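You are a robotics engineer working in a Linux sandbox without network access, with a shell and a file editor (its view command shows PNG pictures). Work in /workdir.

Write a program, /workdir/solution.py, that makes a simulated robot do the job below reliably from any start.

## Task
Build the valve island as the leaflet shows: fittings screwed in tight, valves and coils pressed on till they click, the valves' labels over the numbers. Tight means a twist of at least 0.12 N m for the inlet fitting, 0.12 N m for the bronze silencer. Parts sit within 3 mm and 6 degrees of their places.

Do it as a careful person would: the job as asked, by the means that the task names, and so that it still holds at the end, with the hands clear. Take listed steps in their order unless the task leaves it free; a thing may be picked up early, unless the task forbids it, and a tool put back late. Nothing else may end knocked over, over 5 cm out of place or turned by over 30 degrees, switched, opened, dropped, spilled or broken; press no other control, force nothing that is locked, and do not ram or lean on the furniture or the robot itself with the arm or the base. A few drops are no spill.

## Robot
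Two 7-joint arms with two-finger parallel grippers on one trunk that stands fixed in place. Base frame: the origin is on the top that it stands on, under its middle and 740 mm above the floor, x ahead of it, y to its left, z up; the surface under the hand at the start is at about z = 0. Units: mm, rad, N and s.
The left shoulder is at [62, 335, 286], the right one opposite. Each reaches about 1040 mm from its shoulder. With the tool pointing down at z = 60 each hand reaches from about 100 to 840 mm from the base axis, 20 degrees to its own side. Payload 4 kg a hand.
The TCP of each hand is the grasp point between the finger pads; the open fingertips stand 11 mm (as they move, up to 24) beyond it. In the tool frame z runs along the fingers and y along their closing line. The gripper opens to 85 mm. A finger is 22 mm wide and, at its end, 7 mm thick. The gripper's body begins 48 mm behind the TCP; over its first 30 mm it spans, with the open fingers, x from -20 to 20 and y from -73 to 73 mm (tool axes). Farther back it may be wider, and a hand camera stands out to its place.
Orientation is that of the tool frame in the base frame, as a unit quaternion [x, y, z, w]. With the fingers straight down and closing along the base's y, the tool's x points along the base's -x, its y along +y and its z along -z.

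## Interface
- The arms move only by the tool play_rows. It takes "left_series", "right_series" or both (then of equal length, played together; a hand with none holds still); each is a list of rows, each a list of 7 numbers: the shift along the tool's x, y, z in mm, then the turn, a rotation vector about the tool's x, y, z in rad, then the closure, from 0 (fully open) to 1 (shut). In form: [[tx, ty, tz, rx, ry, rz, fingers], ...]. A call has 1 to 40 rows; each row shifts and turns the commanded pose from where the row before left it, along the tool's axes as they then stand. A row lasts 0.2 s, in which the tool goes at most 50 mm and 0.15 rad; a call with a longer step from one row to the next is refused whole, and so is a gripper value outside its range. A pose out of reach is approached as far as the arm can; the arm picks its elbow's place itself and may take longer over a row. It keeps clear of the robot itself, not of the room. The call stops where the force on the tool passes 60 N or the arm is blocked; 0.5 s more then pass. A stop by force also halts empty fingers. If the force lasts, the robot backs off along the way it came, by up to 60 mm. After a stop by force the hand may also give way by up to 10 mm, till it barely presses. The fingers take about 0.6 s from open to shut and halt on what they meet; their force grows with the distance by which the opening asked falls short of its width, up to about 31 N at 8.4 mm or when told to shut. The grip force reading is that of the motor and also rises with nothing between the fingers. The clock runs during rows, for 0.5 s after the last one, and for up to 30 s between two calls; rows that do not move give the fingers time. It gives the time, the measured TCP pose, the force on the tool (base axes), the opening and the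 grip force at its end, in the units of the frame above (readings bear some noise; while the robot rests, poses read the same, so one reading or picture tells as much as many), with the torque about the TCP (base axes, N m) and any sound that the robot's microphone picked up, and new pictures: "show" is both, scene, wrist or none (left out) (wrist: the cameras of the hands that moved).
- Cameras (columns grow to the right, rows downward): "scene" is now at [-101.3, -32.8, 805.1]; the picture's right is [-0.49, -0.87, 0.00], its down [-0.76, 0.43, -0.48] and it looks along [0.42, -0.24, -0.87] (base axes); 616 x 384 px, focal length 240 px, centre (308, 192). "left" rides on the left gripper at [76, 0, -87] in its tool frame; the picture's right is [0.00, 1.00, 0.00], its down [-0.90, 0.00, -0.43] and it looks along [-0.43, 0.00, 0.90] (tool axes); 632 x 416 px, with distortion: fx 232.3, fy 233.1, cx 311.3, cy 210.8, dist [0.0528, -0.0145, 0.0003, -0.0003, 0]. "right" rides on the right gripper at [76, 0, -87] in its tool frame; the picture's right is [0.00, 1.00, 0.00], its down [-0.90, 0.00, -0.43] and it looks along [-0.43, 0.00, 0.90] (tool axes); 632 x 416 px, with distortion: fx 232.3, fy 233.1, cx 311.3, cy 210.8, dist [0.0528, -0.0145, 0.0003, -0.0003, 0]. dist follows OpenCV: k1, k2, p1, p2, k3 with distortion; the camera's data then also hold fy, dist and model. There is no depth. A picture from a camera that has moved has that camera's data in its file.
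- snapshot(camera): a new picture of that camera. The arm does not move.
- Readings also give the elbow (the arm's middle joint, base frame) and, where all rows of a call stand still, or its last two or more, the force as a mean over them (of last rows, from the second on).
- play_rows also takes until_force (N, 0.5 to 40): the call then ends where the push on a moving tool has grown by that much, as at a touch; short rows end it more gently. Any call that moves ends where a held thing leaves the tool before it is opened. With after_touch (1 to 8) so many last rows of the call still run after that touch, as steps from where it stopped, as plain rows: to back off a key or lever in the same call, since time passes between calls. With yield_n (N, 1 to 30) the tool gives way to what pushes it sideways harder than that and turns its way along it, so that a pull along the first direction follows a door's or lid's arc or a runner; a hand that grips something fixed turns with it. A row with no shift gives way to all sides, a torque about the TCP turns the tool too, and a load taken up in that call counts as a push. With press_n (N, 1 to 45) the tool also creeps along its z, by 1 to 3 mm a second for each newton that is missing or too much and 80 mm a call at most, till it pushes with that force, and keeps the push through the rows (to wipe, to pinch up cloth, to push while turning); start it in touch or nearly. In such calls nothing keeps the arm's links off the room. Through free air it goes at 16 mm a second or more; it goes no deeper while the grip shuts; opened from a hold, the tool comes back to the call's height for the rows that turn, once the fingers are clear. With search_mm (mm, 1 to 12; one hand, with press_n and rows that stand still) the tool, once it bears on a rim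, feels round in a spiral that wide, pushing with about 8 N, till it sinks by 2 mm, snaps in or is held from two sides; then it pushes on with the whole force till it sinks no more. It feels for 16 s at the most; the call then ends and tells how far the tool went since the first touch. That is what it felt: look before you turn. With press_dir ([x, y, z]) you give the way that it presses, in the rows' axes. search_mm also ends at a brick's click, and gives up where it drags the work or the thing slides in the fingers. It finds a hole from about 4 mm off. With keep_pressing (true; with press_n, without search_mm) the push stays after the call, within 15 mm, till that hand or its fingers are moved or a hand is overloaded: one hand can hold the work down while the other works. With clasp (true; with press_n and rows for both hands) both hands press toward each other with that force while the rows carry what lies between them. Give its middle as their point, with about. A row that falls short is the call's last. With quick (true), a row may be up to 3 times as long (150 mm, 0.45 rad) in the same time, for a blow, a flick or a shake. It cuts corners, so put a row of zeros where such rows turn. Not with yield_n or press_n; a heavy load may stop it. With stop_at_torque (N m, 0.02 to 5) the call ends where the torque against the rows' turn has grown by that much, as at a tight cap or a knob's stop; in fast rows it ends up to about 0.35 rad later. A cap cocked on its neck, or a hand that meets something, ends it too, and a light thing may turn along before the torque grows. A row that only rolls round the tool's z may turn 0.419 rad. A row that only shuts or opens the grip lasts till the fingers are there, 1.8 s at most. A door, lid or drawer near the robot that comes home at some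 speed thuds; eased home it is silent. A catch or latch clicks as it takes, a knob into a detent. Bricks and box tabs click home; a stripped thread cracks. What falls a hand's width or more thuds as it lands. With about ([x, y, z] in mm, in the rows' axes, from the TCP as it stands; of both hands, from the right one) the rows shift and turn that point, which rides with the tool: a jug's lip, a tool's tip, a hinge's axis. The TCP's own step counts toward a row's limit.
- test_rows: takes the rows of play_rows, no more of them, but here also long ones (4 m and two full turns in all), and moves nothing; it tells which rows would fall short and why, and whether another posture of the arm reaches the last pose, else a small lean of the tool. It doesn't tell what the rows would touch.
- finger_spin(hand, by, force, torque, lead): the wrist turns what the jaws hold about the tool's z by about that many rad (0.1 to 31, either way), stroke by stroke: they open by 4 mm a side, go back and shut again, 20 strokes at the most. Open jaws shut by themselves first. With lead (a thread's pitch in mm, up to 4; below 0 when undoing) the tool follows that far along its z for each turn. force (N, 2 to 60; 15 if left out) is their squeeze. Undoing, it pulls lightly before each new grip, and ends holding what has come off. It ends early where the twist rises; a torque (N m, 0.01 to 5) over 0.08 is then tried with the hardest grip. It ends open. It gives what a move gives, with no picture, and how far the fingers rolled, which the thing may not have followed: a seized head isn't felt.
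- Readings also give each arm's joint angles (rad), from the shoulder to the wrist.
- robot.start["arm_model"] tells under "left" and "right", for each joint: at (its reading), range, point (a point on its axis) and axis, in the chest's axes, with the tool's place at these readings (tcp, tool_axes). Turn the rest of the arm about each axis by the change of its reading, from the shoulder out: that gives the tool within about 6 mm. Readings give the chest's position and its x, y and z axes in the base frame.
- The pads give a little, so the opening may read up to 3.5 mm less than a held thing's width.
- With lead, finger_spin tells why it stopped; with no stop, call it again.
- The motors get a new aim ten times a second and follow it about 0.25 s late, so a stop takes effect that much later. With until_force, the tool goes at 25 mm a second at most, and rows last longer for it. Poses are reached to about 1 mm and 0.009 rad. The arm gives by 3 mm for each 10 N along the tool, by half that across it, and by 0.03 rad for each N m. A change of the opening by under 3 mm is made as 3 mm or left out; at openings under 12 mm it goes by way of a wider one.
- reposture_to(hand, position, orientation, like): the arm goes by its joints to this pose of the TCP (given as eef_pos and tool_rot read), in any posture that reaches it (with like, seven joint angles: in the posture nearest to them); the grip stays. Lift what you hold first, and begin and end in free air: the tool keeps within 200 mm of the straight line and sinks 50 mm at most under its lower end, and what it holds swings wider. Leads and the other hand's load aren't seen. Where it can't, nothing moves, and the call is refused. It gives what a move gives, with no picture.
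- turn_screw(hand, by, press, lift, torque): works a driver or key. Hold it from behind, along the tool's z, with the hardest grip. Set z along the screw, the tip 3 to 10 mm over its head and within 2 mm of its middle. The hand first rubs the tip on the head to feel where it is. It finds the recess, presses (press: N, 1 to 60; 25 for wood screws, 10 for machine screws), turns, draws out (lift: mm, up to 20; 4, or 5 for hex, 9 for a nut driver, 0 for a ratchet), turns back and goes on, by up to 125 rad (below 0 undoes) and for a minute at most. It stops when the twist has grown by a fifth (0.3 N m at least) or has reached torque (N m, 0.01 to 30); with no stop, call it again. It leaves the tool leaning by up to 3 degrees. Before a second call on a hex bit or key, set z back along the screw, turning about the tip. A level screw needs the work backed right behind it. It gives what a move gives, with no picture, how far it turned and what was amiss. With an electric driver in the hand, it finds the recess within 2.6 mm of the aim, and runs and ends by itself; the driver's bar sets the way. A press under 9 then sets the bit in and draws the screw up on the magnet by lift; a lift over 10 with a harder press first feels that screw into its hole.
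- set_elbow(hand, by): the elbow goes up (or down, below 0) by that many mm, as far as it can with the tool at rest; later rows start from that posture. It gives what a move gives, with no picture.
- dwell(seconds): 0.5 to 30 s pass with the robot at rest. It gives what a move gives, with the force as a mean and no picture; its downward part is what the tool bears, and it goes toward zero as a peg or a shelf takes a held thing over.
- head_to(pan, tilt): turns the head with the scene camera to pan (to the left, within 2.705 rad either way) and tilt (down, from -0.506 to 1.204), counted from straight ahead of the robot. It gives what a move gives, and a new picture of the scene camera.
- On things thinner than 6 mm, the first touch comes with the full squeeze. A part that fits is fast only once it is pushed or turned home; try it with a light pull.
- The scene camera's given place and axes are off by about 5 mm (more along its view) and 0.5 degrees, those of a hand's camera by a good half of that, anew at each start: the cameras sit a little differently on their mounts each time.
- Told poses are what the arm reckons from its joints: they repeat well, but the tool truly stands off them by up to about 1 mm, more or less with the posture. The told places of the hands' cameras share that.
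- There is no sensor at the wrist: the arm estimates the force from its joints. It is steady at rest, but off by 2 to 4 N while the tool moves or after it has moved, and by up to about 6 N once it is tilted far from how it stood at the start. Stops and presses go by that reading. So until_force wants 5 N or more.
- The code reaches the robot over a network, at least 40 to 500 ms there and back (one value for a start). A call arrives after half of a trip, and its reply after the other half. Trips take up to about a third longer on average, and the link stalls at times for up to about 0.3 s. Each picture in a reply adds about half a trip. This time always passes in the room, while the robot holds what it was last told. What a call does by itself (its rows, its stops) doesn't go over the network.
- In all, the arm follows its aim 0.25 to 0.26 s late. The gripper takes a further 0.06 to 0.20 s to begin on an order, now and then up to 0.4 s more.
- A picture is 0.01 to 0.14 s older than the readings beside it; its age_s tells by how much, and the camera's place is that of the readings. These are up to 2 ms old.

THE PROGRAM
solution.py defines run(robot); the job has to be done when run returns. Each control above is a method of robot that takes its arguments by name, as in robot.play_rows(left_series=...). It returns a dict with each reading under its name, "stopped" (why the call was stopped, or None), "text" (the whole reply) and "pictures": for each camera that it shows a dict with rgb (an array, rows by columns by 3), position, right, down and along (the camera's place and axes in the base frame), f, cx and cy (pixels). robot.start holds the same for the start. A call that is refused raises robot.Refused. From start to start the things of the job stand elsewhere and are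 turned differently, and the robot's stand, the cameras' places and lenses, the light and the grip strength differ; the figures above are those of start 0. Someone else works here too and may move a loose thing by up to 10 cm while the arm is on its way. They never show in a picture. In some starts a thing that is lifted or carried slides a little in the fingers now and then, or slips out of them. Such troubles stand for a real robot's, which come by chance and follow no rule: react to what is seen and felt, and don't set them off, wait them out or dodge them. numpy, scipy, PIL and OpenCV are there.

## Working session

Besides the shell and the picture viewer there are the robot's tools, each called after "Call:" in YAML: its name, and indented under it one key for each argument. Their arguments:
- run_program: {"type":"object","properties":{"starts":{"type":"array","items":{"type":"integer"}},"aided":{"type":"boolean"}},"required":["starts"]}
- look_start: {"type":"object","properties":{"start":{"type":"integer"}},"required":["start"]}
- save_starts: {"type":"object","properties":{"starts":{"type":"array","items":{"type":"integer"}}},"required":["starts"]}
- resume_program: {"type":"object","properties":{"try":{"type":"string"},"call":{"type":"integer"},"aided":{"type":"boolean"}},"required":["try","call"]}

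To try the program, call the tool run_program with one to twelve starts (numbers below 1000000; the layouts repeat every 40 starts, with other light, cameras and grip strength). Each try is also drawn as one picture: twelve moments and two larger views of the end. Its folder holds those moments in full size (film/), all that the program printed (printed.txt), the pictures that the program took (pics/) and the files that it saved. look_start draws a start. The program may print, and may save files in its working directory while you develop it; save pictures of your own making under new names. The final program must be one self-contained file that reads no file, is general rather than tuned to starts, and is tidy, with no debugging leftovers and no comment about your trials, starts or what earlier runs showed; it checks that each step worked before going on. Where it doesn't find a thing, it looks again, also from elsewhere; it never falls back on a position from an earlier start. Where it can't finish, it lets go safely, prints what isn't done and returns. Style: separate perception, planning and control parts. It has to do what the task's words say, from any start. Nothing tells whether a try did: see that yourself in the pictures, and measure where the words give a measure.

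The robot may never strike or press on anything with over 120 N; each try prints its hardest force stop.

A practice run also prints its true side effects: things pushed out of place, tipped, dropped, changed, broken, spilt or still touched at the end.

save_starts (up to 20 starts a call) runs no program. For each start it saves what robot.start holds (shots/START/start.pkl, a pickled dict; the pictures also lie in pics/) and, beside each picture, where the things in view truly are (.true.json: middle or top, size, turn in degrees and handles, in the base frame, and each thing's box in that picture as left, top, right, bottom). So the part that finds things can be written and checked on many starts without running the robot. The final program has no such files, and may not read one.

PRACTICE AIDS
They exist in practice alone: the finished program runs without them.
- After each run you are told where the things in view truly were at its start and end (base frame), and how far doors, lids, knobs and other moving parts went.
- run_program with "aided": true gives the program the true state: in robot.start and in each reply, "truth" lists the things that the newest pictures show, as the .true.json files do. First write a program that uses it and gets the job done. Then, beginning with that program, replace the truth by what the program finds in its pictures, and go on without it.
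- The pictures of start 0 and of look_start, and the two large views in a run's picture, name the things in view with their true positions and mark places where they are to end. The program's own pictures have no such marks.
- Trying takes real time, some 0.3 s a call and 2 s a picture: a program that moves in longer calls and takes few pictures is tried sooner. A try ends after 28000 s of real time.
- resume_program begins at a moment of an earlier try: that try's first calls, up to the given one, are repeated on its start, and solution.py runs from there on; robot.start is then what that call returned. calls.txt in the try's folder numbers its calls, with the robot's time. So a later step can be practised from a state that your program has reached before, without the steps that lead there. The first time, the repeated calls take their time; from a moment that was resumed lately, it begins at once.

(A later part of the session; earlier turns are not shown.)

```bash
cd /workdir; cat dev/p4*.py
```

```text
# --- The bench as it is known ---------------------------------------------------------

CELL, MAP_CORNER, MAP_SIZE = 10.0, np.array([-400.0, -1100.0]), (140, 220)
CELLS = np.dstack([(np.indices(MAP_SIZE).transpose(1, 2, 0) + 0.5) * CELL + MAP_CORNER, np.zeros(MAP_SIZE)])
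LEVELS, TALL, WALL = (25, 50, 80, 120, 170, 230), 290.0, 2000.0
SHARP = 1.75


def map_values(heights, points):
    """What a map of the bench, of any fineness, holds under these points."""
    cell = np.float32(CELL * MAP_SIZE[0] / len(heights))
    rows, columns = (np.clip((points[..., k] - MAP_CORNER[k]) / cell, 0, heights.shape[k] - 1).astype(int)
                     for k in (0, 1))
    return heights[rows, columns]


def draw_heights(heights, things):
    """Raises a map of the bench to the tops of these things."""
    cell = CELL * MAP_SIZE[0] / len(heights)
    pieces = [carry(T, np.vstack([solid.low, solid.high])) for shape, T in things for solid in shape.solids]
    drawn = np.zeros_like(heights)
    for corners in sorted(pieces, key=lambda corners: corners[:, 2].max()):
        outline = np.int32(16 * ((corners[:, :2] - MAP_CORNER) / cell - 0.5))[:, ::-1]
        cv2.fillConvexPoly(drawn, cv2.convexHull(outline.copy()), float(corners[:, 2].max()), shift=4)
    return np.maximum(heights, drawn)


def widened(heights, cells):
    return cv2.dilate(heights, cv2.getStructuringElement(cv2.MORPH_ELLIPSE, (2 * cells + 1,) * 2))


def footprint(things, cells):
    """The cells under these things and within so many cells of them."""
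    return widened(draw_heights(np.zeros(MAP_SIZE, np.float32), things), cells) > 0


def patches(mask, cells):
    """The parts of a map that are at least so many cells across."""
    core = cv2.erode(np.uint8(mask), np.ones((cells, cells)), anchor=(0, 0))
    return cv2.dilate(core, np.ones((cells, cells)), anchor=(cells - 1, cells - 1)) > 0


def filled(heights, cells):
    """A map without its holes and gaps of less than so many cells across."""
    return cv2.morphologyEx(np.float32(heights), cv2.MORPH_CLOSE, np.ones((cells, cells)))


def around(place, reach):
    return np.linalg.norm((CELLS - place)[..., :2], axis=-1) < reach


def shaded(heights, eye, points):
    """Whether anything in a map of heights may stand between the eye and each point."""
    shares = np.linspace(0, 1, 40)[:, None, None] * min(1, TALL / eye[2])
    way = points + shares * (eye - points)
    return (way[..., 2] < map_values(heights, way)).any(0)


class Part:
    """A part as last seen. label is the evidence that its pose has the label at the right end."""

    def __init__(self, seen):
        self.kind, self.pose, self.scale, self.merit = seen.kind, seen.pose, seen.scale, seen.merit
        self.label = 0.0 if self.kind.stems else np.inf
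        self.seat, self.hand, self.grasp = None, None, None
        self.failures, self.label_looks, self.is_vetted = Counter(), 0, False

    @property
    def middle(self):
        return carry(self.pose, self.kind.shape.middle)

    def read_label(self, view):
        """Adds what the picture tells of a valve's ends; returns whether the pose had to be turned round."""
        if self.kind.stems:
            evidence = label_evidence if len(self.kind.stems) == 2 else stem_evidence
            self.label = min(self.label, 1.5) + evidence(view, self.kind, self.pose)
        if self.label >= 0:
            return False
        self.pose, self.label = self.pose @ turn(Z, np.pi), -self.label
        return True

    def overlaps(self, kind, T):
        corners = carry(inverse(self.pose) @ T, np.vstack([kind.shape.skin, kind.shape.middle]))
        return np.mean(self.kind.shape.depth(corners) < 1.0) > 0.1


class Bench:
    """The manifold, the rack and the parts, and maps of the rest.

    For each cell, ceiling is how high anything there may stand, bare whether the mat showed
    there at the last look, seen whether any look is still good, and sharpness that look's mm per pixel.
    mishaps lists for each hand the poses in which it has tried in vain to take a part since one was last taken.
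    """

    def __init__(self, robot_body):
        self.robot_body = robot_body
        self.manifold, self.rack, self.parts, self.lost = None, None, [], set()
        self.mishaps = defaultdict(list)
        self.ceiling = np.float32(TALL * (CELLS[..., 0] > 0))
        self.bare, self.seen = np.zeros(MAP_SIZE, bool), CELLS[..., 0] < 0
        self.sharpness = np.full(MAP_SIZE, np.inf)

    def fixtures(self):
        return [(shape, T) for shape, T in ((MANIFOLD, self.manifold), (RACK, self.rack)) if T is not None]

    def things(self, without=None):
        return self.fixtures() + [(part.kind.shape, part.pose) for part in self.parts if part is not without]

    def loose(self, kind=None):
        return [part for part in self.parts if not (part.seat or part.hand) and kind in (None, part.kind)]

    def unsure(self):
        return [part for part in self.loose() if part.merit < 0.25]

    def held(self):
        return next((part for part in self.parts if part.hand), None)

    def missing(self):
        return list(NEEDED - Counter(part.kind for part in self.parts))

    def is_filled(self, seat):
        return any(part.seat is seat for part in self.parts)

    def rack_places(self):
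        """Where a fitting stands in each hole of the rack."""
        return [] if self.rack is None else [self.rack @ shift(*hole, RACK_TOP - THREAD) for hole in RACK_HOLES]

    def clutter(self):
        """The heights of the big things that have no part in the job."""
        rest = np.where(footprint(self.things() + self.robot_body, 1), np.float32(0), self.ceiling)
        return filled(rest * widened(np.uint8(patches(rest > 0, 6)), 2), 3)

    def searched_area(self):
        """Where loose parts may lie: round the manifold, on the mat or not seen yet."""
        fixtures = footprint(self.fixtures(), 0)
        mat = (filled(self.bare | fixtures, 9) > 0) & ~fixtures
        near = (np.abs(carry(inverse(self.manifold), CELLS)[..., :2]) < (480, 620)).all(-1)
        return near & (mat & (self.clutter() == 0) | ~self.seen) & ~footprint(self.robot_body, 1)

    def strays(self):
        """Where something small lies that is not yet known."""
        if self.manifold is None:
            return np.zeros(MAP_SIZE, bool)
        unknown = (self.ceiling > 0) & self.searched_area() & ~footprint(self.things() + self.robot_body, 2)
        return patches(unknown, 2)

    def sighted_strays(self):
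        return self.strays() & self.seen

    def unexplained(self):
        return self.strays() | patches(self.searched_area() & ~self.seen, 2)

    def hiding_places(self):
        """Where a part may rest on something: on the island, on the rack, and where most unknown things lie."""
        count, blobs = cv2.connectedComponents(np.uint8(self.sighted_strays()))
        strays = sorted((CELLS[blobs == k] for k in range(1, count)), key=len, reverse=True)
        return ([carry(self.manifold, (0, y, DECK + 15)) for y in (-85, 85)]
                + [hole[:3, 3] for hole in self.rack_places()[1:2]] + [cells.mean(0) + 15 * Z for cells in strays[:4]])

    def obstacles(self):
        """The heights of all that is not a known thing, with a wall well short of the mat's far edge."""
        heights = np.maximum(self.clutter(), np.minimum(self.ceiling, 50) * self.strays())
        heights[CELLS[..., 0] > CELLS[self.bare, 0].max(initial=700) - 70] = WALL
        return heights

    def carve(self, view):
        """Updates the maps. Where the mat shows behind a point, nothing stands as high as that point."""
        clear, covered = (change(view.paints["mat"], np.ones((3, 3))) for change in (cv2.erode, cv2.dilate))

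        def shown(points):
            steep = unit(view.eye - points)[..., 2] > 0.25
            steep[steep] = view.shows(view.on_bench(points[steep]))
            return steep

        showing, pixels = shown(CELLS), view.project(CELLS)
        bare = showing & (sample(clear, pixels) > 0.6)
        new = showing & self.bare & (sample(covered, pixels) < 0.15) & (view.scale(CELLS) < 4)
        new[new] = ~shaded(widened(self.clutter(), 1), view.eye, CELLS[new])
        self.bare, self.seen = (self.bare | bare) & ~new, self.seen | showing
        self.ceiling[new], self.ceiling[bare] = TALL, 0
        for level in LEVELS:
            higher = self.ceiling > level
            points = CELLS[higher] + level * Z
            free = (sample(clear, view.project(points)) > 0.6) & shown(points)
            self.ceiling[higher] = np.where(free, level, self.ceiling[higher])

    def absorb(self, view):
        """Learns from a hand's picture; returns the loose parts that it bears out."""
        view.things = self.things()
        if self.rack is None:
            self.find_rack(view)
        confirmed, doubted = self.recheck(view)
        view.things = self.fixtures() + [(part.kind.shape, part.pose) for part in self.parts if part not in doubted]
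        self.carve(view)
        confirmed += self.discover(view, doubted)
        view.things = self.things()
        for part in confirmed:
            part.read_label(view)
        near = (view.scale(CELLS) < SHARP) & view.frames(CELLS, 20)
        near[near] = view.shows(CELLS[near])
        self.sharpness[near] = np.minimum(self.sharpness[near], view.scale(CELLS[near]))
        return confirmed

    def find_rack(self, view):
        rough, score = find_block(view, RACK, view.eye, 300)
        if score > 0.7 and view.scale(rough[:3, 3]) < SHARP:
            T, support = fit_block(view, RACK, rough)
            self.rack = T if support > 0.52 else None

    def recheck(self, view):
        """Sorts the loose parts that should show into those that do and those in doubt."""
        confirmed, doubted = [], []
        for part in self.loose():
            if view.scale(part.middle) > SHARP or not view.frames(part.middle, 12):
                continue
            seen = Sighting(view, part.kind, part.pose)
            if seen.share > 0.5 and (seen.scale < 1.1 * part.scale or not seen.credible):
                seen = sight(view, part.kind, part.pose)
                seen = polished(view, seen) if seen.merit < 0.6 else seen
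                if seen.credible:
                    part.pose, part.scale, part.merit = seen.pose, seen.scale, seen.merit
            if seen.credible:
                confirmed.append(part)
            elif seen.share > 0.7 and seen.paint < 0.3:
                self.forget(part)
            elif seen.share > 0.7:
                doubted.append(part)
        return confirmed, doubted

    def forget(self, part):
        """Drops a part that is no longer where it was; the bench round it wants a new look."""
        self.parts = [other for other in self.parts if other is not part]
        self.lost.add(part.kind)
        region = around(part.middle, 150) & self.searched_area()
        self.sharpness[region], self.seen[region] = np.inf, False

    def lift(self, part):
        """Notes that the place where a part lay is free."""
        self.ceiling[footprint([(part.kind.shape, part.pose)], 2) & (self.clutter() == 0)] = 0

    def is_possible(self, seen):
        """Whether a sighting keeps out of the bench and the manifold, and but for its holes out of the rack."""
        points = carry(seen.pose, seen.kind.shape.skin)
        sunk = (points[:, 2] < -4) | (MANIFOLD.depth(carry(inverse(self.manifold), points)) < -4)
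        if self.rack is not None and not in_rack(seen.pose):
            sunk |= RACK.depth(carry(inverse(self.rack), points)) < -1.5
        return sunk.mean() < 0.08

    def discover(self, view, doubted):
        """Looks for the parts that are missing or unsure, and drops the entries that they replace."""
        unsure = doubted + self.unsure()
        known = [part for part in self.parts if part not in unsure and not part.hand]
        kinds = [kind for kind in NEEDED if kind in self.missing() + [part.kind for part in unsure]]
        if not kinds:
            return []
        view.things = self.fixtures() + [(part.kind.shape, part.pose) for part in self.parts if part not in unsure]
        taken = draw_heights(np.zeros(np.multiply(MAP_SIZE, 2), np.float32),
                             self.fixtures() + [(part.kind.shape, part.pose) for part in known])
        grid = ground(view.eye, 360, 3, 14)
        allowed = ((view.scale(grid) < SHARP) & (map_values(taken, grid) == 0)
                   & map_values(self.searched_area(), grid))
        allowed[allowed] = view.shows(grid[allowed]) & ~shaded(self.clutter(), view.eye, grid[allowed])
        pixels = view.project(grid)
        sightings = [best_sighting(view, kind, seed) for kind in kinds
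                     for seed in seeds(view, kind, grid, pixels, allowed)[:NEEDED[kind] + 2]]
        sightings += [sight(view, kind, place) for kind, place in product(kinds, self.rack_places())
                      if kind.family == "fitting" and view.scale(place[:3, 3]) < SHARP and view.frames(place[:3, 3])]
        found = []
        sightings = [seen for seen in sightings if seen and seen.convincing and self.is_possible(seen)]
        for seen in sorted(sightings, key=lambda seen: -seen.merit):
            rivals = [part for part in self.parts if not part.hand and part.overlaps(seen.kind, seen.pose)
                      or part.kind is seen.kind and NEEDED[seen.kind] == 1]
            if all(part in doubted or part in unsure and part.merit < seen.merit for part in rivals):
                found.append(Part(seen))
                found[-1].failures = sum((part.failures for part in rivals), Counter())
                self.parts = [part for part in self.parts if part not in rivals] + found[-1:]
        return found

    def paint_clusters(self, views, kind, centre):
        """The places about a centre where pictures from different sides all show the paint of a kind's mark."""
        cells, paint = np.stack([ground(centre, 120, 4, z) for z in range(10, 100, 4)]), kind.mark.paint
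        alike = [(part.kind.shape, part.pose) for part in self.parts if part.kind.mark.paint == paint]
        alike += [(shape, T) for shape, T in self.fixtures() if shape.solids[0].paint == paint]
        hull, places = np.ones(cells.shape[:-1]), []
        for view in map(copy, views):
            view.things = alike
            hull *= view.likelihood(paint, view.project(cells)) * view.shows(view.on_bench(cells))
        hull = gaussian_filter(hull, 1.2)
        while hull.max() > 0.12 and len(places) < 5:
            place = cells.reshape(-1, 3)[hull.argmax()]
            for _ in range(3):
                near = np.linalg.norm(cells - place, axis=-1) < kind.shape.radius
                place = np.average(cells[near], 0, hull[near] ** 2)
            hull[near] = 0
            places.append(place)
        return places

    def discover_fallen(self, views, kind, centre):
        """Looks in pictures from different sides for a part that lies on or against the things about a place.

        A part of the manifold's own paint is sought all over the deck, by its edges.
        """
        places, reach = self.paint_clusters(views, kind, centre), 12
        sightings = [sight_anyhow(views, kind, place) for place in places]
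        sightings += [weakest_sighting(views, kind, seen.pose)
                      for seen in (best_sighting(views[0], kind, place) for place in places) if seen]
        if kind.mark.paint == MANIFOLD.solids[0].paint:
            places, reach = [centre + y * self.manifold[:3, 1] for y in (-55, 0, 55)], 30
        sightings += [sight_on_deck(views, kind, place, reach) for place in places
                      if place[2] > DECK and MANIFOLD.depth(carry(inverse(self.manifold), (*place[:2], DECK))) < 15]
        best = best_of(seen for seen in sightings if seen.credible and seen.merit > 0.2 and seen.edge > 0.35
                       and self.is_possible(seen) and not any(part.overlaps(kind, seen.pose) for part in self.parts))
        if best:
            self.parts.append(Part(best))
            for view in views:
                self.parts[-1].read_label(view)


def locate_seat(view, bench, shape):
    """The pose of the manifold or the rack as this picture has it, so that the hand's own errors cancel."""
    T = bench.manifold if shape is MANIFOLD else bench.rack
    pieces = [(view, shape, np.eye(4))]
    pieces += [(view, part.kind.shape, part.seat.place) for part in bench.parts
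               if shape is MANIFOLD and part.seat and part.kind.family == "valve"]

    def fitted(start):
        return refine(pieces, lambda values: start @ twist((*values[:2], 0, 0, 0, values[2])),
                      (1.5, 1.5, 0.005), (2.5, 2, 1.5))

    def support(fit):
        return sum(edge_fits(view, piece, fit @ place).sum() for _, piece, place in pieces)

    return max(map(fitted, [T] + likeliest_near(view, shape, T)), key=support)


def likely_slide(measured, sight_line, depth_doubt):
    """The slide between the pads (tool x, z) that best explains a shift seen along a line of sight.

    One picture tells little of distance, and parts slide mostly along the fingers.
    """
    slides = np.diag([1.0, 5.0])
    errors = 0.01 * np.eye(2) + depth_doubt ** 2 * np.outer(unit(sight_line), unit(sight_line))
    return slides @ np.linalg.solve(slides + errors, measured)


def locate_in_hand(view, kind, tool, grasp):
    """A held part's pose, seeing whether it has slid between the pads, or tipped where that fits clearly better."""
    view, shape, is_small = copy(view), kind.shape, kind.family != "valve"
    view.robot, view.things = [(finger_outline(grasp.width), tool)], []
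    expected = tool @ inverse(grasp.tool)
    gripped = best_roll(view, kind, expected)
    pivot = pose(tool[:3, :3], carry(gripped, shape.middle))

    def slid(motion):
        return pivot @ twist(motion) @ inverse(pivot) @ gripped

    def motion_of(T):
        moved = inverse(pivot) @ T @ inverse(gripped) @ pivot
        return np.r_[moved[:3, 3], rotation_between(np.eye(4), moved)]

    def best_fit(tips):
        trials = np.array([slid((x, 0, z, 0, tip, 0)) for x, z, tip in lattice((9, 0.75), (10, 2), (tips, 5 * DEG))])
        fits = [refine([(view, shape, np.eye(4))], lambda values: slid(motion_of(start) + values),
                       (2, 0.4, 2, 0.001, 0.001 + tips / 6, 0.001), (3, 2, 1.5, 1.2))
                for start in [gripped] + likeliest(view, shape, gripped, trials, 4)]
        return max((edge_support(view, shape, T) - np.linalg.norm(motion_of(T)[:3] / (40, 40, 50)) - tips / 3,
                    tuple(motion_of(T))) for T in fits)

    rolls_instead = is_small and abs(grasp.tool[2, 1]) > 0.7
    x, y, z, _, tip, _ = max(map(best_fit, [0] if rolls_instead else [0, 20 * DEG]))[1]
    if is_small or abs(tip) < DEG:
        sight_line = carry(inverse(tool), pivot[:3, 3]) - HAND_CAMERA[:3, 3]
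        x, z = likely_slide((x, z), sight_line[::2], 100 if is_small else 3)
    return slid((x, y, z, 0, tip, 0)) @ inverse(gripped) @ expected
```

```bash
cd /workdir; cat dev/p7*.py
```

```text
# ======================================================================================
# The job
# ======================================================================================

class Pilot:
    """Gets the arms about, one at a time."""

    def __init__(self, rig, bench):
        self.rig, self.bench, self.busy = rig, bench, None

    def planner(self):
        return Planner(self.rig.arms, self.bench, {hand: self.rig.joints(hand) for hand in HANDS}, self.busy)

    def drive(self, trip):
        """Makes a trip, with more room or by feel if the robot refuses the way, and with less room if there is none."""
        for margin, insist in ((MARGIN, False), (50, False), (MARGIN, True), (LEAST_MARGIN, True)):
            route = self.planner().route(trip, margin)
            if route:
                with suppress(Refusal):
                    return self.rig.follow(trip.hand, route, trip.tool, insist)
        raise Setback(f"no way was found for the {trip.hand} arm")

    def park(self, hand):
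        self.drive(self.planner().parking(hand))

    def travel(self, trip):
        if self.busy not in (None, trip.hand):
            self.park(self.busy)
        self.busy = trip.hand
        self.drive(trip)


class Scout:
    """Takes pictures where they are wanted and keeps the bench up to date."""

    def __init__(self, rig, bench, pilot):
        self.rig, self.bench, self.pilot, self.scene_mat = rig, bench, pilot, None
        self.cameras = {hand: HandCamera() for hand in HANDS}
        for hand in HANDS:
            self.cameras[hand].learn(rig.state["pictures"][hand], rig.width(hand))

    def robot_outline(self, looking=None):
        """The robot's shapes, but for the hand that is looking."""
        return self.bench.robot_body + [link for hand, arm in self.rig.arms.items() for link
                                        in arm.outline(self.rig.joints(hand), 12)[:3 if hand == looking else None]]

    def scene_view(self, picture):
        view = View(picture, told_camera(picture), self.robot_outline(), self.bench.things(), self.scene_mat)
        self.scene_mat = view.mat
        self.bench.carve(view)
        return view

    def glance(self):
        """Sees from the head whether anything big has been moved."""
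        self.scene_view(self.rig.picture("scene"))

    def hand_view(self, hand):
        """A new picture from a hand, and that hand's pose as it was taken."""
        picture, camera, width = self.rig.picture(hand), self.cameras[hand], self.rig.width(hand)
        camera.learn(picture, width)
        tool = told_camera(picture) @ inverse(HAND_CAMERA)
        tool[:3, 3] = self.rig.tool(hand)[:3, 3]
        robot = [(hand_outline(round(width)), tool)] + self.robot_outline(hand)
        view = View(picture, tool @ camera.place, robot, self.bench.things(), camera.mat)
        camera.mat = view.mat
        return view, tool

    def view_after(self, trip):
        if not trip:
            raise Setback("no place was found to look from")
        self.pilot.travel(trip)
        self.rig.grip(trip.hand, FULL_OPENING)
        return self.hand_view(trip.hand)[0]

    def look(self, target, far, **wishes):
        return self.view_after(self.pilot.planner().look(target, far, **wishes))

    def find_manifold(self):
        """Clears the head's view, finds the manifold roughly from there and exactly from a hand."""
        bench = self.bench
        self.scene_view(self.rig.state["pictures"]["scene"])
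        for hand in HANDS:
            self.pilot.park(hand)
        self.pilot.busy = "right"
        for pan in (self.rig.state["head pan, tilt"][0], 0.0, 0.6, -0.6):
            rough, score = find_block(self.scene_view(self.rig.turn_head(pan)), MANIFOLD, (300, 0), 550)
            if score < 0.4:
                continue
            bench.manifold, target, sides = rough, carry(rough, DECK * Z), []
            self.scene_view(self.rig.turn_head(bearing(target + 300 * X)))
            for _ in range(3):
                view = self.look(target, 250, shun=sides)
                sides.append(unit(view.eye - target))
                fitted, support = fit_block(view, MANIFOLD, find_block(view, MANIFOLD, target, 30)[0])
                if support > 0.45:
                    bench.manifold = fitted
                    return bench.absorb(view)
            bench.manifold = None
        raise Setback("the manifold was not found")

    def scan(self, area, far, done):
        """Looks at an area of the bench, from the manifold outward, until done or all of it is seen."""
        bench, wanted, failures = self.bench, far / 182, 0
        nearness = np.exp(-np.linalg.norm(CELLS - bench.manifold[:3, 3], axis=-1) / 250)
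        for _ in range(30):
            unseen = np.float32(area() & (bench.sharpness > wanted))
            if done() or unseen.sum() < 4 or failures > 5:
                return
            worth = cv2.GaussianBlur(unseen, (0, 0), 0.025 * far) * unseen * nearness
            target = CELLS[np.unravel_index(worth.argmax(), MAP_SIZE)]
            try:
                bench.absorb(self.look(target + 10 * Z, far))
            except Setback:
                failures += 1
            bench.sharpness[around(target, 50) & (bench.sharpness > wanted)] = wanted

    def survey(self):
        """Looks wherever something unknown lies, until the rack and all the parts are known."""
        bench = self.bench

        def done():
            return bench.rack is not None and not bench.missing() and not bench.unsure()

        for area, far in ((bench.sighted_strays, 300), (bench.sighted_strays, 200), (bench.unexplained, 300)):
            self.scan(area, far, done)

    def search_near(self, kind):
        """Looks for a missing part where something unknown lies, then from two sides where it may hide."""
        bench, missing = self.bench, self.bench.missing().count(kind)

        def found():
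            return bench.missing().count(kind) < max(missing, 1)

        for area in (bench.sighted_strays, bench.unexplained):
            self.scan(area, 300, found)
        for place in bench.hiding_places():
            with suppress(Setback):
                views = []
                while len(views) < 2 and not found():
                    views.append(self.look(place, 220, shun=[unit(view.eye - place) for view in views]))
                    bench.absorb(views[-1])
                if not found():
                    bench.discover_fallen(views, kind, place)

    def search(self, kind):
        """Looks everywhere, and more than once, until a loose part of a kind is known."""
        bench = self.bench
        for _ in range(2):
            self.search_near(kind)
            for area, far in ((bench.strays, 200), (bench.searched_area, 300), (bench.searched_area, 200)):
                self.scan(area, far, lambda: bench.loose(kind))
            if bench.loose(kind):
                return
            bench.sharpness[:] = np.inf
            self.glance()
        raise Stuck(f"no {kind.name} was found")

    def read_label(self, part):
        """Looks at whichever end of a valve is easier to see."""
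        planner = self.pilot.planner()
        trips = [planner.look(carry(part.pose, (41 * end, 0, 17)), 170, facing=end * part.pose[:3, 0])
                 for end in (-1, 1)]
        part.label_looks += 1
        self.bench.absorb(self.view_after(min(filter(None, trips), default=None,
                                              key=lambda trip: planner.effort(trip.hand, trip.posture))))


ENTRY = {"valve": PIN_HEIGHT, "coil": STEM_TOP - VALVE_TOP, "fitting": THREAD}
PRESS_FORCES = {"valve": (27, 34), "coil": (18, 27, 35)}
STRAINS = {"valve": [(0, 0), (0, 4), (0, -4), (0, 8), (0, -8), (6, 0), (-6, 0)], "coil": [(0, 0)]}
TORQUE, PITCH = 0.2, 1.5
LEAST_TURN, MOST_TURN, FINAL_TURN = 12.0, 36.0, 0.15
ATTEMPTS = 24


class Fitter:
    """Takes parts, carries them, and puts them down or fastens them.

    screwed tells for each port how far its fitting has been turned since it was set there.
    """

    def __init__(self, rig, bench, pilot, scout):
        self.rig, self.bench, self.pilot, self.scout = rig, bench, pilot, scout
        self.screwed = Counter()

    def check_hold(self, part):
        if not self.rig.holds(part.hand):
            raise Setback(f"the {part.kind.name} has left the fingers")
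        if self.rig.width(part.hand) < part.grasp.width - PAD_GIVE:
            part.grasp = narrowed(part, self.rig.width(part.hand))

    def take(self, part, transfer):
        """Grips a part after a last look at it."""
        hand, grasp, rig, bench = transfer.hand, transfer.grasp, self.rig, self.bench
        planned, opening = grasp_frame(part.kind, part.pose) @ grasp.tool, grasp.width + grasp.gap
        bench.mishaps[hand].append(planned)
        rig.grip(hand, opening)
        self.pilot.travel(Trip(hand, planned @ shift(z=-HOVER), transfer.pick_postures[1], hand_points(opening), None))
        part.scale = np.inf
        if part not in bench.absorb(self.scout.hand_view(hand)[0]):
            bench.forget(part)
            raise Setback(f"the {part.kind.name} is not where it was")
        frame = grasp_frame(part.kind, part.pose)
        tool = frame @ grasp.tool
        if (distance(tool, planned) > 15 or angle_between(tool, planned) > 0.3
                or not self.pilot.planner().admits(part, hand, grasp, frame, transfer.pick_postures, grasp.gap)):
            raise Setback(f"the {part.kind.name} wants another grasp")
        rig.glide(hand, tool @ shift(z=-48))
        if rig.feel(hand, tool) > 3:
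            raise Setback(f"the fingers met something by the {part.kind.name}")
        rig.grip(hand, 0)
        if not (rig.holds(hand) if grasp.may_turn else abs(rig.width(hand) - grasp.width) <= PAD_GIVE):
            bench.forget(part)
            raise Setback(f"the fingers missed the {part.kind.name}")
        bench.mishaps.clear()
        offset = carry(inverse(tool), rig.tool(hand)[:3, 3]) * (1, 0, 1)
        part.hand, part.grasp = hand, grasp._replace(tool=grasp.tool @ shift(*offset))

    def lift(self, part):
        self.bench.lift(part)
        self.rig.glide(part.hand, raised(self.rig.aims[part.hand], HOVER), 20)

    def deliver(self, part, stages):
        """Carries the held part as far through the stages as can be, and puts it there.

        A last look tells how it sits in the fingers; a part that was snatched is set down by feel alone.
        """
        hand, kind = part.hand, part.kind
        for _ in range(4):
            transfer = self.pilot.planner().delivery(part, stages)
            if not transfer:
                break
            self.pilot.travel(Trip(hand, raised(transfer.place @ part.grasp.tool, HOVER), transfer.put_postures[2],
                                   load_points(kind, part.grasp), part))
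            self.check_hold(part)
            if part.grasp.may_turn:
                return self.put(part, transfer.place, None)
            part.pose = self.rig.tool(hand) @ inverse(part.grasp.tool)
            view, tool = self.scout.hand_view(hand)
            part.pose = locate_in_hand(view, kind, tool, part.grasp)
            turned = part.read_label(view)
            part.grasp = regrasped(part, tool)
            self.bench.absorb(view)
            transfer = transfer._replace(grasp=part.grasp)
            if not turned and (part.grasp.fits or not transfer.seat) and self.pilot.planner().has_room(part, transfer):
                return self.put(part, self.exact_place(view, transfer), transfer.seat)
        raise Setback(f"no place was found for the {kind.name}")

    def exact_place(self, view, transfer):
        bench = self.bench
        if transfer.seat:
            return locate_seat(view, bench, MANIFOLD) @ inverse(bench.manifold) @ transfer.place
        if in_rack(transfer.place):
            return locate_seat(view, bench, RACK) @ inverse(bench.rack) @ transfer.place
        return transfer.place

    def put(self, part, place, seat):
        if seat:
            self.screwed[seat.name] = 0
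        self.set_down(part, place, ENTRY[part.kind.family] if seat or in_rack(place) else 0.0)
        self.leave(part, place, seat)

    def set_down(self, part, place, entry):
        """Lowers the held part until it bears on something; entry is how far it has to go into or over a mate."""
        hand, rig, tool = part.hand, self.rig, place @ part.grasp.tool
        rig.glide(hand, raised(tool, HOVER - 12))
        rig.glide(hand, raised(tool, entry + 14), 15)
        rig.sounds.clear()
        if rig.feel(hand, raised(tool, -2)) < 1.2:
            rig.feel(hand, raised(tool, -8), 1.5)
        self.check_hold(part)
        home, allowance = (place @ part.grasp.tool)[2, 3], entry + 9
        if entry and part.kind.family != "valve":
            is_in = rig.height(hand) - home < (2 if in_rack(place) else entry - 2.5) or rig.probe(hand)
            allowance = entry + (1 if is_in else -1.5)
        if rig.height(hand) - home > allowance:
            raise Setback(f"the {part.kind.name} did not get down to its place")

    def leave(self, part, place, seat):
        """Fastens the held part if it is at its seat, lets go and looks."""
        hand, kind = part.hand, part.kind
        if seat and (self.screw_in(part, seat) if kind.family == "fitting" else self.press_on(part)):
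            part.seat, place = seat, self.bench.manifold @ seat.place
        self.let_go(part, place)
        is_there = part in self.bench.absorb(self.scout.hand_view(hand)[0])
        if seat and not part.seat:
            raise Setback(f"the {kind.name} is not tight yet")
        if not seat and not is_there:
            raise Setback(f"the {kind.name} does not sit as it was put")

    def press_on(self, part):
        """Presses the held part home, straining to and fro if need be, until it clicks."""
        family = part.kind.family
        pushes = product(PRESS_FORCES[family], [self.bench.manifold[:3, :2] @ strain for strain in STRAINS[family]])
        if not self.rig.press(part.hand, pushes):
            raise Setback(f"the {part.kind.name} did not click")
        return True

    def screw_in(self, part, seat):
        """Centres the hand on the fitting that it holds in its port and turns it; returns whether it is tight.

        A fitting that is tight too soon is cocked, and is screwed out again. The arm only
        estimates the twist, so a tight one is turned a little further.
        """
        hand, rig, tool = part.hand, self.rig, self.rig.tool(part.hand)
        rig.grip(hand, HEXAGON_WIDTH + NARROW_GAP)
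        rig.glide(hand, screwing_pose(tool, tool @ inverse(part.grasp.tool)), 4)
        turned, is_tight = rig.screw(hand, MOST_TURN, TORQUE, PITCH)
        self.screwed[seat.name] += turned
        if is_tight and self.screwed[seat.name] < LEAST_TURN:
            rig.screw(hand, -self.screwed.pop(seat.name) - 7, 2 * TORQUE, PITCH)
            return False
        if is_tight:
            rig.grip(hand, 0)
            rig.slide(hand, rig.aims[hand] @ turn(Z, FINAL_TURN))
        return is_tight

    def let_go(self, part, place):
        hand, rig = part.hand, self.rig
        rig.grip(hand, max(rig.width(hand), part.grasp.width + NARROW_GAP))
        part.hand, part.pose, part.scale = None, place, np.inf
        rig.glide(hand, rig.aims[hand] @ shift(z=-HOVER), 22)

    def recover(self):
        """After a setback: lifts a held part, or else gets the hand clear and looks."""
        rig, hand, part = self.rig, self.pilot.busy, self.bench.held()
        if part and rig.holds(hand):
            rig.slide(hand, raised(rig.aims[hand], max(130 - rig.height(hand), 0)), 5, until_force=25)
            if not rig.state["stopped"]:
                return
        if part:
            part.hand, part.pose = None, rig.tool(hand)
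            self.bench.forget(part)
        if rig.closures[hand] == 1:
            rig.grip(hand, rig.width(hand) + WIDE_GAP)
        if rig.height(hand) < 100:
            rig.slide(hand, rig.aims[hand] @ shift(z=-50), 20)
        self.bench.absorb(self.scout.hand_view(hand)[0])

    def put_away(self):
        """Sets a part that is still held down on the bench, or failing that on what is under it."""
        part = self.bench.held()
        if part:
            with suppress(Setback):
                self.deliver(part, self.pilot.planner().stages(part, None))
        if part and part.hand:
            self.rig.feel(part.hand, raised(self.rig.aims[part.hand], -self.rig.height(part.hand)))
            self.let_go(part, self.rig.tool(part.hand) @ inverse(part.grasp.tool))


class Job:
    """Looks, plans and moves in turn until every seat has its part."""

    def __init__(self, robot):
        self.rig = Rig(robot)
        self.bench = Bench([(MAST, np.eye(4))] + [(COLUMN, shift(*arm.foot)) for arm in self.rig.arms.values()])
        self.pilot = Pilot(self.rig, self.bench)
        self.scout = Scout(self.rig, self.bench, self.pilot)
        self.fitter = Fitter(self.rig, self.bench, self.pilot, self.scout)

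    def move(self, errand):
        part, stages, transfer = errand
        try:
            self.fitter.take(part, transfer)
            if in_port(part, transfer) and part.failures.total() % 3 < 2:
                return self.fitter.leave(part, part.pose, transfer.seat)
            self.fitter.lift(part)
            self.fitter.deliver(part, stages)
        except Setback:
            part.failures[transfer.hand, id(transfer.grasp)] += 1
            raise

    def advance(self, seat):
        """Brings a part a step nearer to a seat, or makes room for that."""
        bench, held = self.bench, self.bench.held()
        if held:
            held.failures["delivery"] += 1
            again = held.kind is seat.kind and held.failures["delivery"] % 2
            return self.fitter.deliver(held, self.pilot.planner().stages(held, seat if again else None))
        self.scout.glance()
        if not bench.loose(seat.kind):
            self.scout.search(seat.kind)
        while bench.lost:
            self.scout.search_near(bench.lost.pop())
        planner = self.pilot.planner()
        errand = planner.precaution(seat)
        if errand:
            return self.move(errand)
        parts = planner.candidates(seat, self.rig.tool(self.pilot.busy))
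        for part in parts:
            stages = planner.stages(part, seat)
            transfer = planner.transfer(part, stages)
            if transfer and transfer.seat and part.label < 0.9 and part.label_looks < 2:
                return self.scout.read_label(part)
            if transfer:
                return self.move(Errand(part, stages, transfer))
        errand = first_of(map(planner.clearing, parts)) or first_of(map(planner.rescue, parts))
        if errand:
            return self.move(errand)
        bench.mishaps.clear()
        for part in parts[:1]:
            bench.absorb(self.scout.look(part.middle, 200))
        raise Setback(f"no {seat.kind.name} can be brought to its seat")

    def fill(self, seat):
        for _ in range(ATTEMPTS):
            try:
                self.advance(seat)
            except Setback as setback:
                print("Setback:", setback)
                with suppress(Setback):
                    self.fitter.recover()
            if self.bench.is_filled(seat):
                return print(f"The {seat.name} is fitted.")
        raise Stuck(f"too many setbacks with the {seat.name}")

    def build(self):
        self.scout.find_manifold()
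        self.scout.survey()
        for seat in SEATS:
            self.fill(seat)

    def finish(self):
        """Leaves the hands empty and clear of the work."""
        with suppress(Setback):
            self.fitter.put_away()
        with suppress(Setback):
            self.pilot.park(self.pilot.busy or "right")


def run(robot):
    job = Job(robot)
    try:
        job.build()
    except (Setback, Stuck) as reason:
        print("Gave up:", reason)
    job.finish()
    undone = [seat.name for seat in SEATS if not job.bench.is_filled(seat)]
    print("Not done: " + ", ".join(undone) if undone else "The valve island is built.")
```

```bash
cd /workdir; cat dev/p6*.py; cat dev/z_debug.py
```

```text
# ======================================================================================
# Control
# ======================================================================================

class Setback(Exception):
    """A step did not go as planned; the job goes on from what is then seen."""


class Refusal(Setback):
    """The robot refused a call and did not move."""


class Stuck(Exception):
    """The job cannot be finished."""


class Rig:
    """The robot's controls, with its newest readings and the poses last asked of its hands."""

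    def __init__(self, robot):
        self.robot, self.state, self.sounds = robot, robot.start, []
        chest = pose(np.array(self.state["chest axes"]).T, self.state["chest position"])
        self.arms = {hand: Arm(self.state["arm_model"][hand], chest) for hand in HANDS}
        self.aims = {hand: self.tool(hand) for hand in HANDS}
        self.closures = dict.fromkeys(HANDS, 0.0)

    def tool(self, hand):
        return pose(Rotation.from_quat(self.state[hand + "_tool_rot"]).as_matrix(), self.state[hand + "_eef_pos"])

    def height(self, hand):
        return self.state[hand + "_eef_pos"][2]

    def joints(self, hand):
        return np.array(self.state[hand + "_joint angles"])

    def width(self, hand):
        return float(np.clip(self.state[hand + "_width"], 0, FULL_OPENING))

    def holds(self, hand):
        return self.width(hand) > 4 and self.closures[hand] == 1

    def clicked(self):
        return any(word in str(sound) for sound in self.sounds for word in ("snap", "click"))

    def call(self, control, **arguments):
        try:
            reply = getattr(self.robot, control)(**arguments)
        except self.robot.Refused as refusal:
            raise Refusal(f"{control} was refused: {refusal}") from None
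        self.state = {**self.state, "stopped": None, **reply}
        self.sounds += [reply["heard"]] if "heard" in reply else []
        return reply

    def picture(self, camera):
        return self.call("snapshot", camera=camera)["pictures"][camera]

    def turn_head(self, pan):
        return self.call("head_to", pan=pan, tilt=self.state["head pan, tilt"][1])["pictures"]["scene"]

    def arrive(self, hand, goal):
        """Notes where the hand is now aimed; returns whether that is the goal."""
        tool = self.tool(hand)
        there = not self.state["stopped"] and distance(tool, goal) < 5 and angle_between(tool, goal) < 0.04
        self.aims[hand] = goal if there else tool
        return there

    def slide(self, hand, goal, step=40.0, **options):
        """Moves the tool straight towards a pose, by that many mm a row; returns whether it got there."""
        start = self.aims[hand]
        count = int(max(distance(start, goal) / step, angle_between(start, goal) / 0.12)) + 1
        way = [blend(start, goal, k / count) for k in range(count + 1)]
        rows = [[*(inverse(a) @ b)[:3, 3].tolist(), *rotation_between(a, b).tolist(), self.closures[hand]]
                for a, b in zip(way, way[1:])]
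        for first in range(0, count, 40):
            self.call("play_rows", **{hand + "_series": rows[first:first + 40]}, **options)
            if not self.arrive(hand, way[min(first + 40, count)]):
                return False
        return True

    def glide(self, hand, goal, step=40.0, **options):
        """Moves the tool straight to a pose, with a second go if it fell short and nothing stopped it."""
        for _ in range(2):
            if self.slide(hand, goal, step, **options):
                return
            if self.state["stopped"]:
                break
        raise Setback(f"the {hand} hand fell short: {self.state['stopped'] or 'out of reach'}")

    def feel(self, hand, goal, step=4.0):
        """Moves gently towards a pose until the hand bears on something; returns how far it fell short."""
        for _ in range(4):
            before = self.tool(hand)
            if self.slide(hand, goal, step, until_force=7) or distance(self.tool(hand), before) < 1.5:
                break
        return distance(self.tool(hand), goal)

    def stay(self, hand, count=1, **options):
        return self.call("play_rows", **{hand + "_series": [[0.0] * 6 + [self.closures[hand]]] * count}, **options)

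    def grip(self, hand, opening):
        closure = 1 - min(opening / FULL_OPENING, 1.0)
        if closure != self.closures[hand]:
            self.closures[hand] = closure
            self.stay(hand)

    def swing(self, hand, start, goal, tool, insist):
        """Goes from posture to posture by the joints, in halves where the robot won't go in one.

        If it is to insist, it feels its way through short stretches that the robot refuses.
        """
        tools = self.arms[hand].forward(np.linspace(start, goal, 13))[0]
        way, end = tools[:, :3, 3], tools[-1] if tool is None else tool
        stray = np.linalg.norm(way - np.linspace(way[0], way[-1], 13), axis=1).max()
        if stray < 130 and way[:, 2].min() > min(way[0, 2], way[-1, 2]) - 25:
            try:
                return self.reposture(hand, goal, end)
            except Refusal:
                if sweep(start, goal) < 1 and not insist:
                    raise
        if sweep(start, goal) < 0.35:
            return self.glide(hand, end, 5, until_force=15)
        self.swing(hand, start, (start + goal) / 2, None, insist)
        self.swing(hand, (start + goal) / 2, goal, tool, insist)

    def reposture(self, hand, goal, tool):
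        self.call("reposture_to", hand=hand, position=tool[:3, 3].tolist(),
                  orientation=Rotation.from_matrix(tool[:3, :3]).as_quat().tolist(), like=goal.tolist())
        if not self.arrive(hand, tool) or np.abs(self.joints(hand) - goal)[[3, 5]].max() > 0.5:
            raise Setback(f"the {hand} arm did not reach its posture: {self.state['stopped']}")

    def follow(self, hand, route, tool, insist):
        """Takes a hand along a route that ends at that tool pose."""
        rise, postures, drop = route
        if rise:
            self.glide(hand, raised(self.aims[hand], rise))
        for k in range(1, len(postures)):
            end = raised(tool, drop) if k == len(postures) - 1 else None
            self.swing(hand, postures[k - 1], postures[k], end, insist)
        if drop:
            self.glide(hand, tool, 25)

    def probe(self, hand):
        """Feels round for the hole under the held thing and pushes it in lightly; returns whether it felt one.

        A search that runs out of time leaves the arm strained, so it is then aimed at where it is.
        """
        reply = self.stay(hand, 6, press_n=10, press_dir=(-self.aims[hand][2, :3]).tolist(), search_mm=4)
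        self.aims[hand] = self.tool(hand)
        if not reply["stopped"]:
            with suppress(Refusal):
                self.reposture(hand, self.joints(hand), self.tool(hand))
        return "sank" in (reply["stopped"] or "")

    def press(self, hand, pushes):
        """Pushes straight down until something clicks, then eases off; returns whether it clicked.

        Each push is a force and a level offset to which the hand strains meanwhile.
        """
        axes, strained = self.aims[hand][:3, :3], np.zeros(3)

        def push(force, offset):
            count = int(np.ceil(np.linalg.norm(offset - strained) / 0.75))
            steps = [(offset - strained) @ axes / max(count, 1)] * count + [np.zeros(3)] * max(2, 6 - count)
            rows = [[*step.tolist(), 0.0, 0.0, 0.0, self.closures[hand]] for step in steps]
            self.call("play_rows", **{hand + "_series": rows}, press_n=force, press_dir=(-axes[2]).tolist())
            return offset

        for force, offset in pushes:
            strained = push(force, offset)
            if self.clicked() or self.state["stopped"]:
                break
        push(3, np.zeros(3))
        self.aims[hand] = self.tool(hand)
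        return self.clicked()

    def screw(self, hand, angle, torque, pitch):
        """Turns the held thing along its thread by up to that angle, for as long as the fingers get on.

        Returns how far they turned and whether the torque was reached.
        """
        way, turned = float(np.sign(angle)), 0.0
        while True:
            reply = self.call("finger_spin", hand=hand, by=way * min(abs(angle) - turned, 31), force=25,
                              torque=torque, lead=way * pitch)
            self.aims[hand], self.closures[hand] = self.tool(hand), 1 - self.width(hand) / FULL_OPENING
            rolled, is_tight = abs(reply.get("fingers rolled", 0)), "torque asked for" in (reply["stopped"] or "")
            turned += rolled
            if is_tight or rolled < 1 or turned > abs(angle) - 1:
                return turned, is_tight




# ---- development only ----
import pickle, time, os
np.set_printoptions(precision=1,suppress=True,linewidth=200)
_START=int(os.getcwd().split('start')[-1]) if 'start' in os.getcwd() else 0
_LOG=open('log.txt','w',buffering=1); _N=[0]; _JOB=[None]; _print=print
def log(*a): _print(*a,file=_LOG)
def print(*a):
    log('>>',*a)
    if str(a[0]).startswith(('Gave','The valve island')): _print(' '.join(map(str,a))[:110])
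def _pp(T): return '%s z%s x%.0f'%(T[:3,3],np.round(T[:3,2],2).tolist(),bearing(T[:3,0])/DEG)
_call=Rig.call
def call(self,control,**k):
    h=k.get('hand') or k.get('camera') or ('left' if 'left_series' in k else 'right')
    try: r=_call(self,control,**k)
    except Refusal as e:
        log('  REFUSED',h,str(e)[:200],self.state[h+'_eef_pos'],self.joints(h).round(2).tolist(),np.round(k.get('position',0)).tolist(),np.round(k.get('like',0),2).tolist()); raise
    _N[0]+=1
    ex={a:b for a,b in r.items() if not a.startswith(('right joints','left joints','left_','right_','chest','head','time','text','stopped','pictures','truth','hardest','stops so'))}
    opt={a:b for a,b in k.items() if a in('until_force','press_n','search_mm','torque')}
    if control not in('snapshot','head_to') and h in HANDS: log(' ',_N[0],'%.0f'%r['time'],control[:4],h[0],np.array(r[h+'_eef_pos']),'w',r[h+'_width'],'F',r[h+'_contact_force'],*([opt] if opt else []),*([r['stopped'][:130]] if r['stopped'] else []),*([ex] if ex else []),*([r[h+'_joint angles'][6]] if control=='finger_spin' else []))
    return r
Rig.call=call
def _dump(b): return dict(manifold=b.manifold,rack=b.rack,ceiling=b.ceiling.astype(np.uint16),bare=b.bare,seen=b.seen,sharp=b.sharpness.astype(np.float16),
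        parts=[(p.kind.name,p.pose,p.seat and p.seat.name,p.hand,p.label,p.scale) for p in b.parts],merits=[p.merit for p in b.parts],grasp=b.held() and tuple(b.held().grasp))
_hv=Scout.hand_view
def hand_view(self,hand):
    v,tool=_hv(self,hand); st=self.rig.state; pic=dict(st['pictures'][hand]); pic['rgb']=cv2.imencode('.png',np.ascontiguousarray(pic['rgb'][...,:3]))[1]
    pickle.dump(dict(pic=pic,hand=hand,tool=tool,camera=v.camera,mat=v.known_mat,width=self.rig.width(hand),joints={h:self.rig.joints(h) for h in HANDS},truth=st.get('truth'),**_dump(self.bench)),open('v%04d.pkl'%_N[0],'wb'))
    log(' ',_N[0],'view',hand[0],v.eye,'cpu %.0f'%time.process_time())
    return v,tool
Scout.hand_view=hand_view
def _wrap(cls,name,before=None,after=None):
    f=getattr(cls,name)
    def g(*a,**k):
        if before: before(*a,**k)
        r=f(*a,**k)
        if after: after(r,*a,**k)
        return r
    setattr(cls,name,g)
_wrap(Fitter,'take',lambda j,p,t: log('TAKE',p.kind.name,_pp(p.pose),t.hand,'tool',_pp(grasp_frame(p.kind,p.pose)@t.grasp.tool),'w',t.grasp.width,t.grasp.gap,'->','seat' if t.seat else rest_of(t.place),t.place[:3,3],'label %.1f'%p.label,'cpu %.0f'%time.process_time()))
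_wrap(Fitter,'put',lambda j,p,pl,s: log('PUT',p.kind.name,_pp(pl),'tool',_pp(pl@p.grasp.tool),s and s.name))
_wrap(Bench,'discover',after=lambda r,b,v,d: (r or d) and log('    found',[(p.kind.name,rest_of(p.pose)[0],p.middle[:2].round().tolist(),round(float(p.merit),2)) for p in r],'doubted',[(p.kind.name,p.middle[:2].round().tolist()) for p in d]))
_wrap(Bench,'forget',lambda b,p: log('    forget',p.kind.name,p.middle))
_wrap(Fitter,'exact_place',after=lambda r,j,v,t: log('    place off',r[:3,3]-t.place[:3,3]))
_wrap(Scout,'survey',after=lambda r,s: (pickle.dump(_dump(s.bench),open('bench.pkl','wb')),log('SURVEY missing',[k.name for k in s.bench.missing()],'rack',s.bench.rack is not None,'t',s.rig.state['time'])))
_lih=locate_in_hand
def locate_in_hand(view,kind,tool,grasp):
    T=_lih(view,kind,tool,grasp); held=inverse(grasp.tool); H=inverse(tool)@T; m=kind.shape.middle; v=copy(view); v.robot,v.things=[(finger_outline(grasp.width),tool)],[]; s=Sighting(v,kind,T)
    log('    in hand',carry(H,m)-carry(held,m),'tip %.0f'%(np.arcsin(np.cross(held[:3,2],H[:3,2])[1])/DEG),'paint %.2f edge %.2f share %.2f'%(s.paint,s.edge,s.share)); return T
_wrap(Bench,'discover_fallen',after=lambda r,b,v,k,c: log('    FALLEN',k.name,c,[(_pp(p.pose),round(float(p.merit),2)) for p in b.loose(k) if p.middle[2]>16+10*(k.family=='valve')]))
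_wrap(Planner,'gets_hemmed_in',after=lambda r,P,p: r and log('    HEMMED',p.kind.name,p.middle))
_wrap(Scout,'search_near',lambda s,k: log('SEARCH',k.name))
if _START//1000==6:
    _rng=np.random.default_rng(_START); _dropped=set(); _put=Fitter.put
    def put(self,part,place,seat):
        if seat and seat.name not in _dropped and (part.kind is not COIL or _rng.random()<0.7):
            _dropped.add(seat.name); h=part.hand; d=_rng.normal(size=3)*(15,15,0)+(0,0,_rng.uniform(0,30))
            self.rig.glide(h,shift(*d)@self.rig.aims[h]); log('FORCED DROP',seat.name,d); self.rig.grip(h,45); self.rig.stay(h,8); self.rig.grip(h,0); self.check_hold(part)
        return _put(self,part,place,seat)
    Fitter.put=put
_wrap(Job,'__init__',after=lambda r,j,robot: _JOB.__setitem__(0,j))
_run=run
def run(robot):
    try: _run(robot)
    finally: log('END cpu %.0f'%time.process_time())
if _START//1000==1: SEATS[:]=[SEATS[k] for k in (3,4,9,10,11)]
if _START//1000==2: SEATS[:]=[SEATS[k] for k in (1,)]
if _START//1000==3 or _START//500==13: SEATS[:]=SEATS[3:]
if _START//1000==4: SEATS[:]=[]
if _START//500==12: SEATS[:]=SEATS[:7]
if _START//1000==6:
    _fill=Job.fill; ATTEMPTS=9
    def fill(self,seat):
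        if seat.kind is COIL and not any(p.seat and p.kind.stems and abs(p.seat.place[1,3]-seat.place[1,3])<1 for p in self.bench.parts): return
        try: _fill(self,seat)
        except Stuck as e: print('Gave up',seat.name,e)
    Job.fill=fill
    def search(self,kind):
        self.search_near(kind)
        if not self.bench.loose(kind): raise Stuck('not found')
    Scout.search=search
_RES='/workdir/tmp/resume_%d.txt'%_START
if os.path.exists(_RES):
    _d=pickle.load(open(open(_RES).read().strip(),'rb')); _st=pickle.load(open('/workdir/shots/%d/start.pkl'%(_START%40),'rb')); _init=Job.__init__
    def _jinit(self,robot):
        robot.start={**_st,**{k:v for k,v in robot.start.items() if k!='pictures'}}
        _learn=HandCamera.learn; HandCamera.learn=lambda *a:None; _init(self,robot); HandCamera.learn=_learn
        b,d=self.bench,_d; KIND={k.name:k for k in NEEDED}; SE={s.name:s for s in SEATS}
        b.manifold=d['manifold']; b.rack=d['rack']; b.ceiling=d['ceiling'].astype(np.float32); b.bare=d['bare']; b.sharpness=d['sharp'].astype(float); b.seen=d['seen']
        for name,T,seat,hand,label,scale in d['parts']:
            p=Part(type('S',(),dict(kind=KIND[name],pose=T,scale=scale,merit=1))); p.seat=SE.get(seat); p.label=label; p.is_vetted=True; b.parts.append(p)
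        for f in sorted(os.listdir(os.path.dirname(open(_RES).read().strip()))):
            if f[0]=='v':
                e=pickle.load(open(os.path.dirname(open(_RES).read().strip())+'/'+f,'rb')); c=self.scout.cameras[e['hand']]; c.place=inverse(e['tool'])@e['camera']; c.pad_views=[0]*4; c.mat=e['mat']
        self.pilot.busy=d['hand']
        for h in HANDS: self.rig.closures[h]=1-self.rig.width(h)/FULL_OPENING
    Job.__init__=_jinit
    def _build(self):
        for seat in [s for s in SEATS if not self.bench.is_filled(s)][:int(os.environ.get('N',1))]: self.fill(seat)
    Job.build=_build
if _START//1000==8:
    _rng=np.random.default_rng(_START); _pl=Pilot.planner; _PH=[]
    def _planner(self):
        P=_pl(self); P.to_come=list(_PH); return P
    Pilot.planner=_planner
    def _plant(job,part,y):
        b=job.bench; kind=part.kind; side=_rng.choice([-1,1]); places=[]; yaw0=_rng.uniform(0,2*np.pi) if kind.family!='valve' else np.pi/2*_rng.choice([-1,1])
        for yaw in (yaw0,yaw0+np.pi)[:1+(kind.family!='valve')]:
          for rest in kind.rests[1:3] if kind.family=='valve' else [grasp_frame(kind,kind.rests[1])@r for r in YAWS]:
            T=turn(Z,yaw)@rest; T=shift(*-carry(T,kind.shape.middle)[:2],0)@T; pts=carry(T,part_points(kind))
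            if kind.family=='valve' and T[0,2]*side>0: continue
            places.append((b.manifold@shift(side*(50+(-side*pts[:,0]).max()),y,28)@T,0.0))
        stages=stage_of(None,places); t=job.pilot.planner().transfer(part,stages)
        if not t: return log('NO PLANT',kind.name)
        job.fitter.take(part,t); job.fitter.lift(part); h=t.hand; tool=t.place@part.grasp.tool
        job.pilot.travel(Trip(h,raised(tool,HOVER),t.put_postures[2],load_points(kind,part.grasp),part))
        job.rig.glide(h,tool,15); job.rig.feel(h,raised(tool,-22)); job.fitter.let_go(part,raised(t.place,-28)); b.absorb(job.scout.hand_view(h)[0]); log('PLANTED',kind.name,t.place[:3,3]); return t.place[:3,3]
    def _build(job):
        job.scout.find_manifold(); job.scout.survey(); b=job.bench
        for kind in [COIL,COIL,SILENCER,COIL,VALVES[_START%6],COIL,INLET,COIL]:
            try:
                _PH[:]=[]; part=_rng.choice(sorted(b.loose(kind),key=lambda p:rest_of(p.pose)!='upright')[:3]); at=_plant(job,part,_rng.uniform(-110,110))
                if at is None: continue
                _PH[:]=[(s.kind.shape,b.manifold@s.place) for s in SEATS[:{'coil':18,'valve':7,'fitting':0}[kind.family]]]
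                for _ in range(5):
                    try:
                        job.scout.glance()
                        while b.lost: job.scout.search_near(b.lost.pop())
                        if b.held(): job.fitter.put_away(); break
                        near=[p for p in b.loose(kind) if np.linalg.norm((p.middle-at)[:2])<45]
                        if not near: log('GONE'); break
                        e=job.pilot.planner().rescue(near[0]); log('RESCUE',kind.name,_pp(near[0].pose),bool(e))
                        if not e: break
                        job.move(e); log('RESCUED'); break
                    except Setback as s: print('Setback:',s); job.fitter.recover()
            except Setback as s: print('Setback:',s); job.fitter.recover(); job.fitter.put_away()
    Job.build=_build
```

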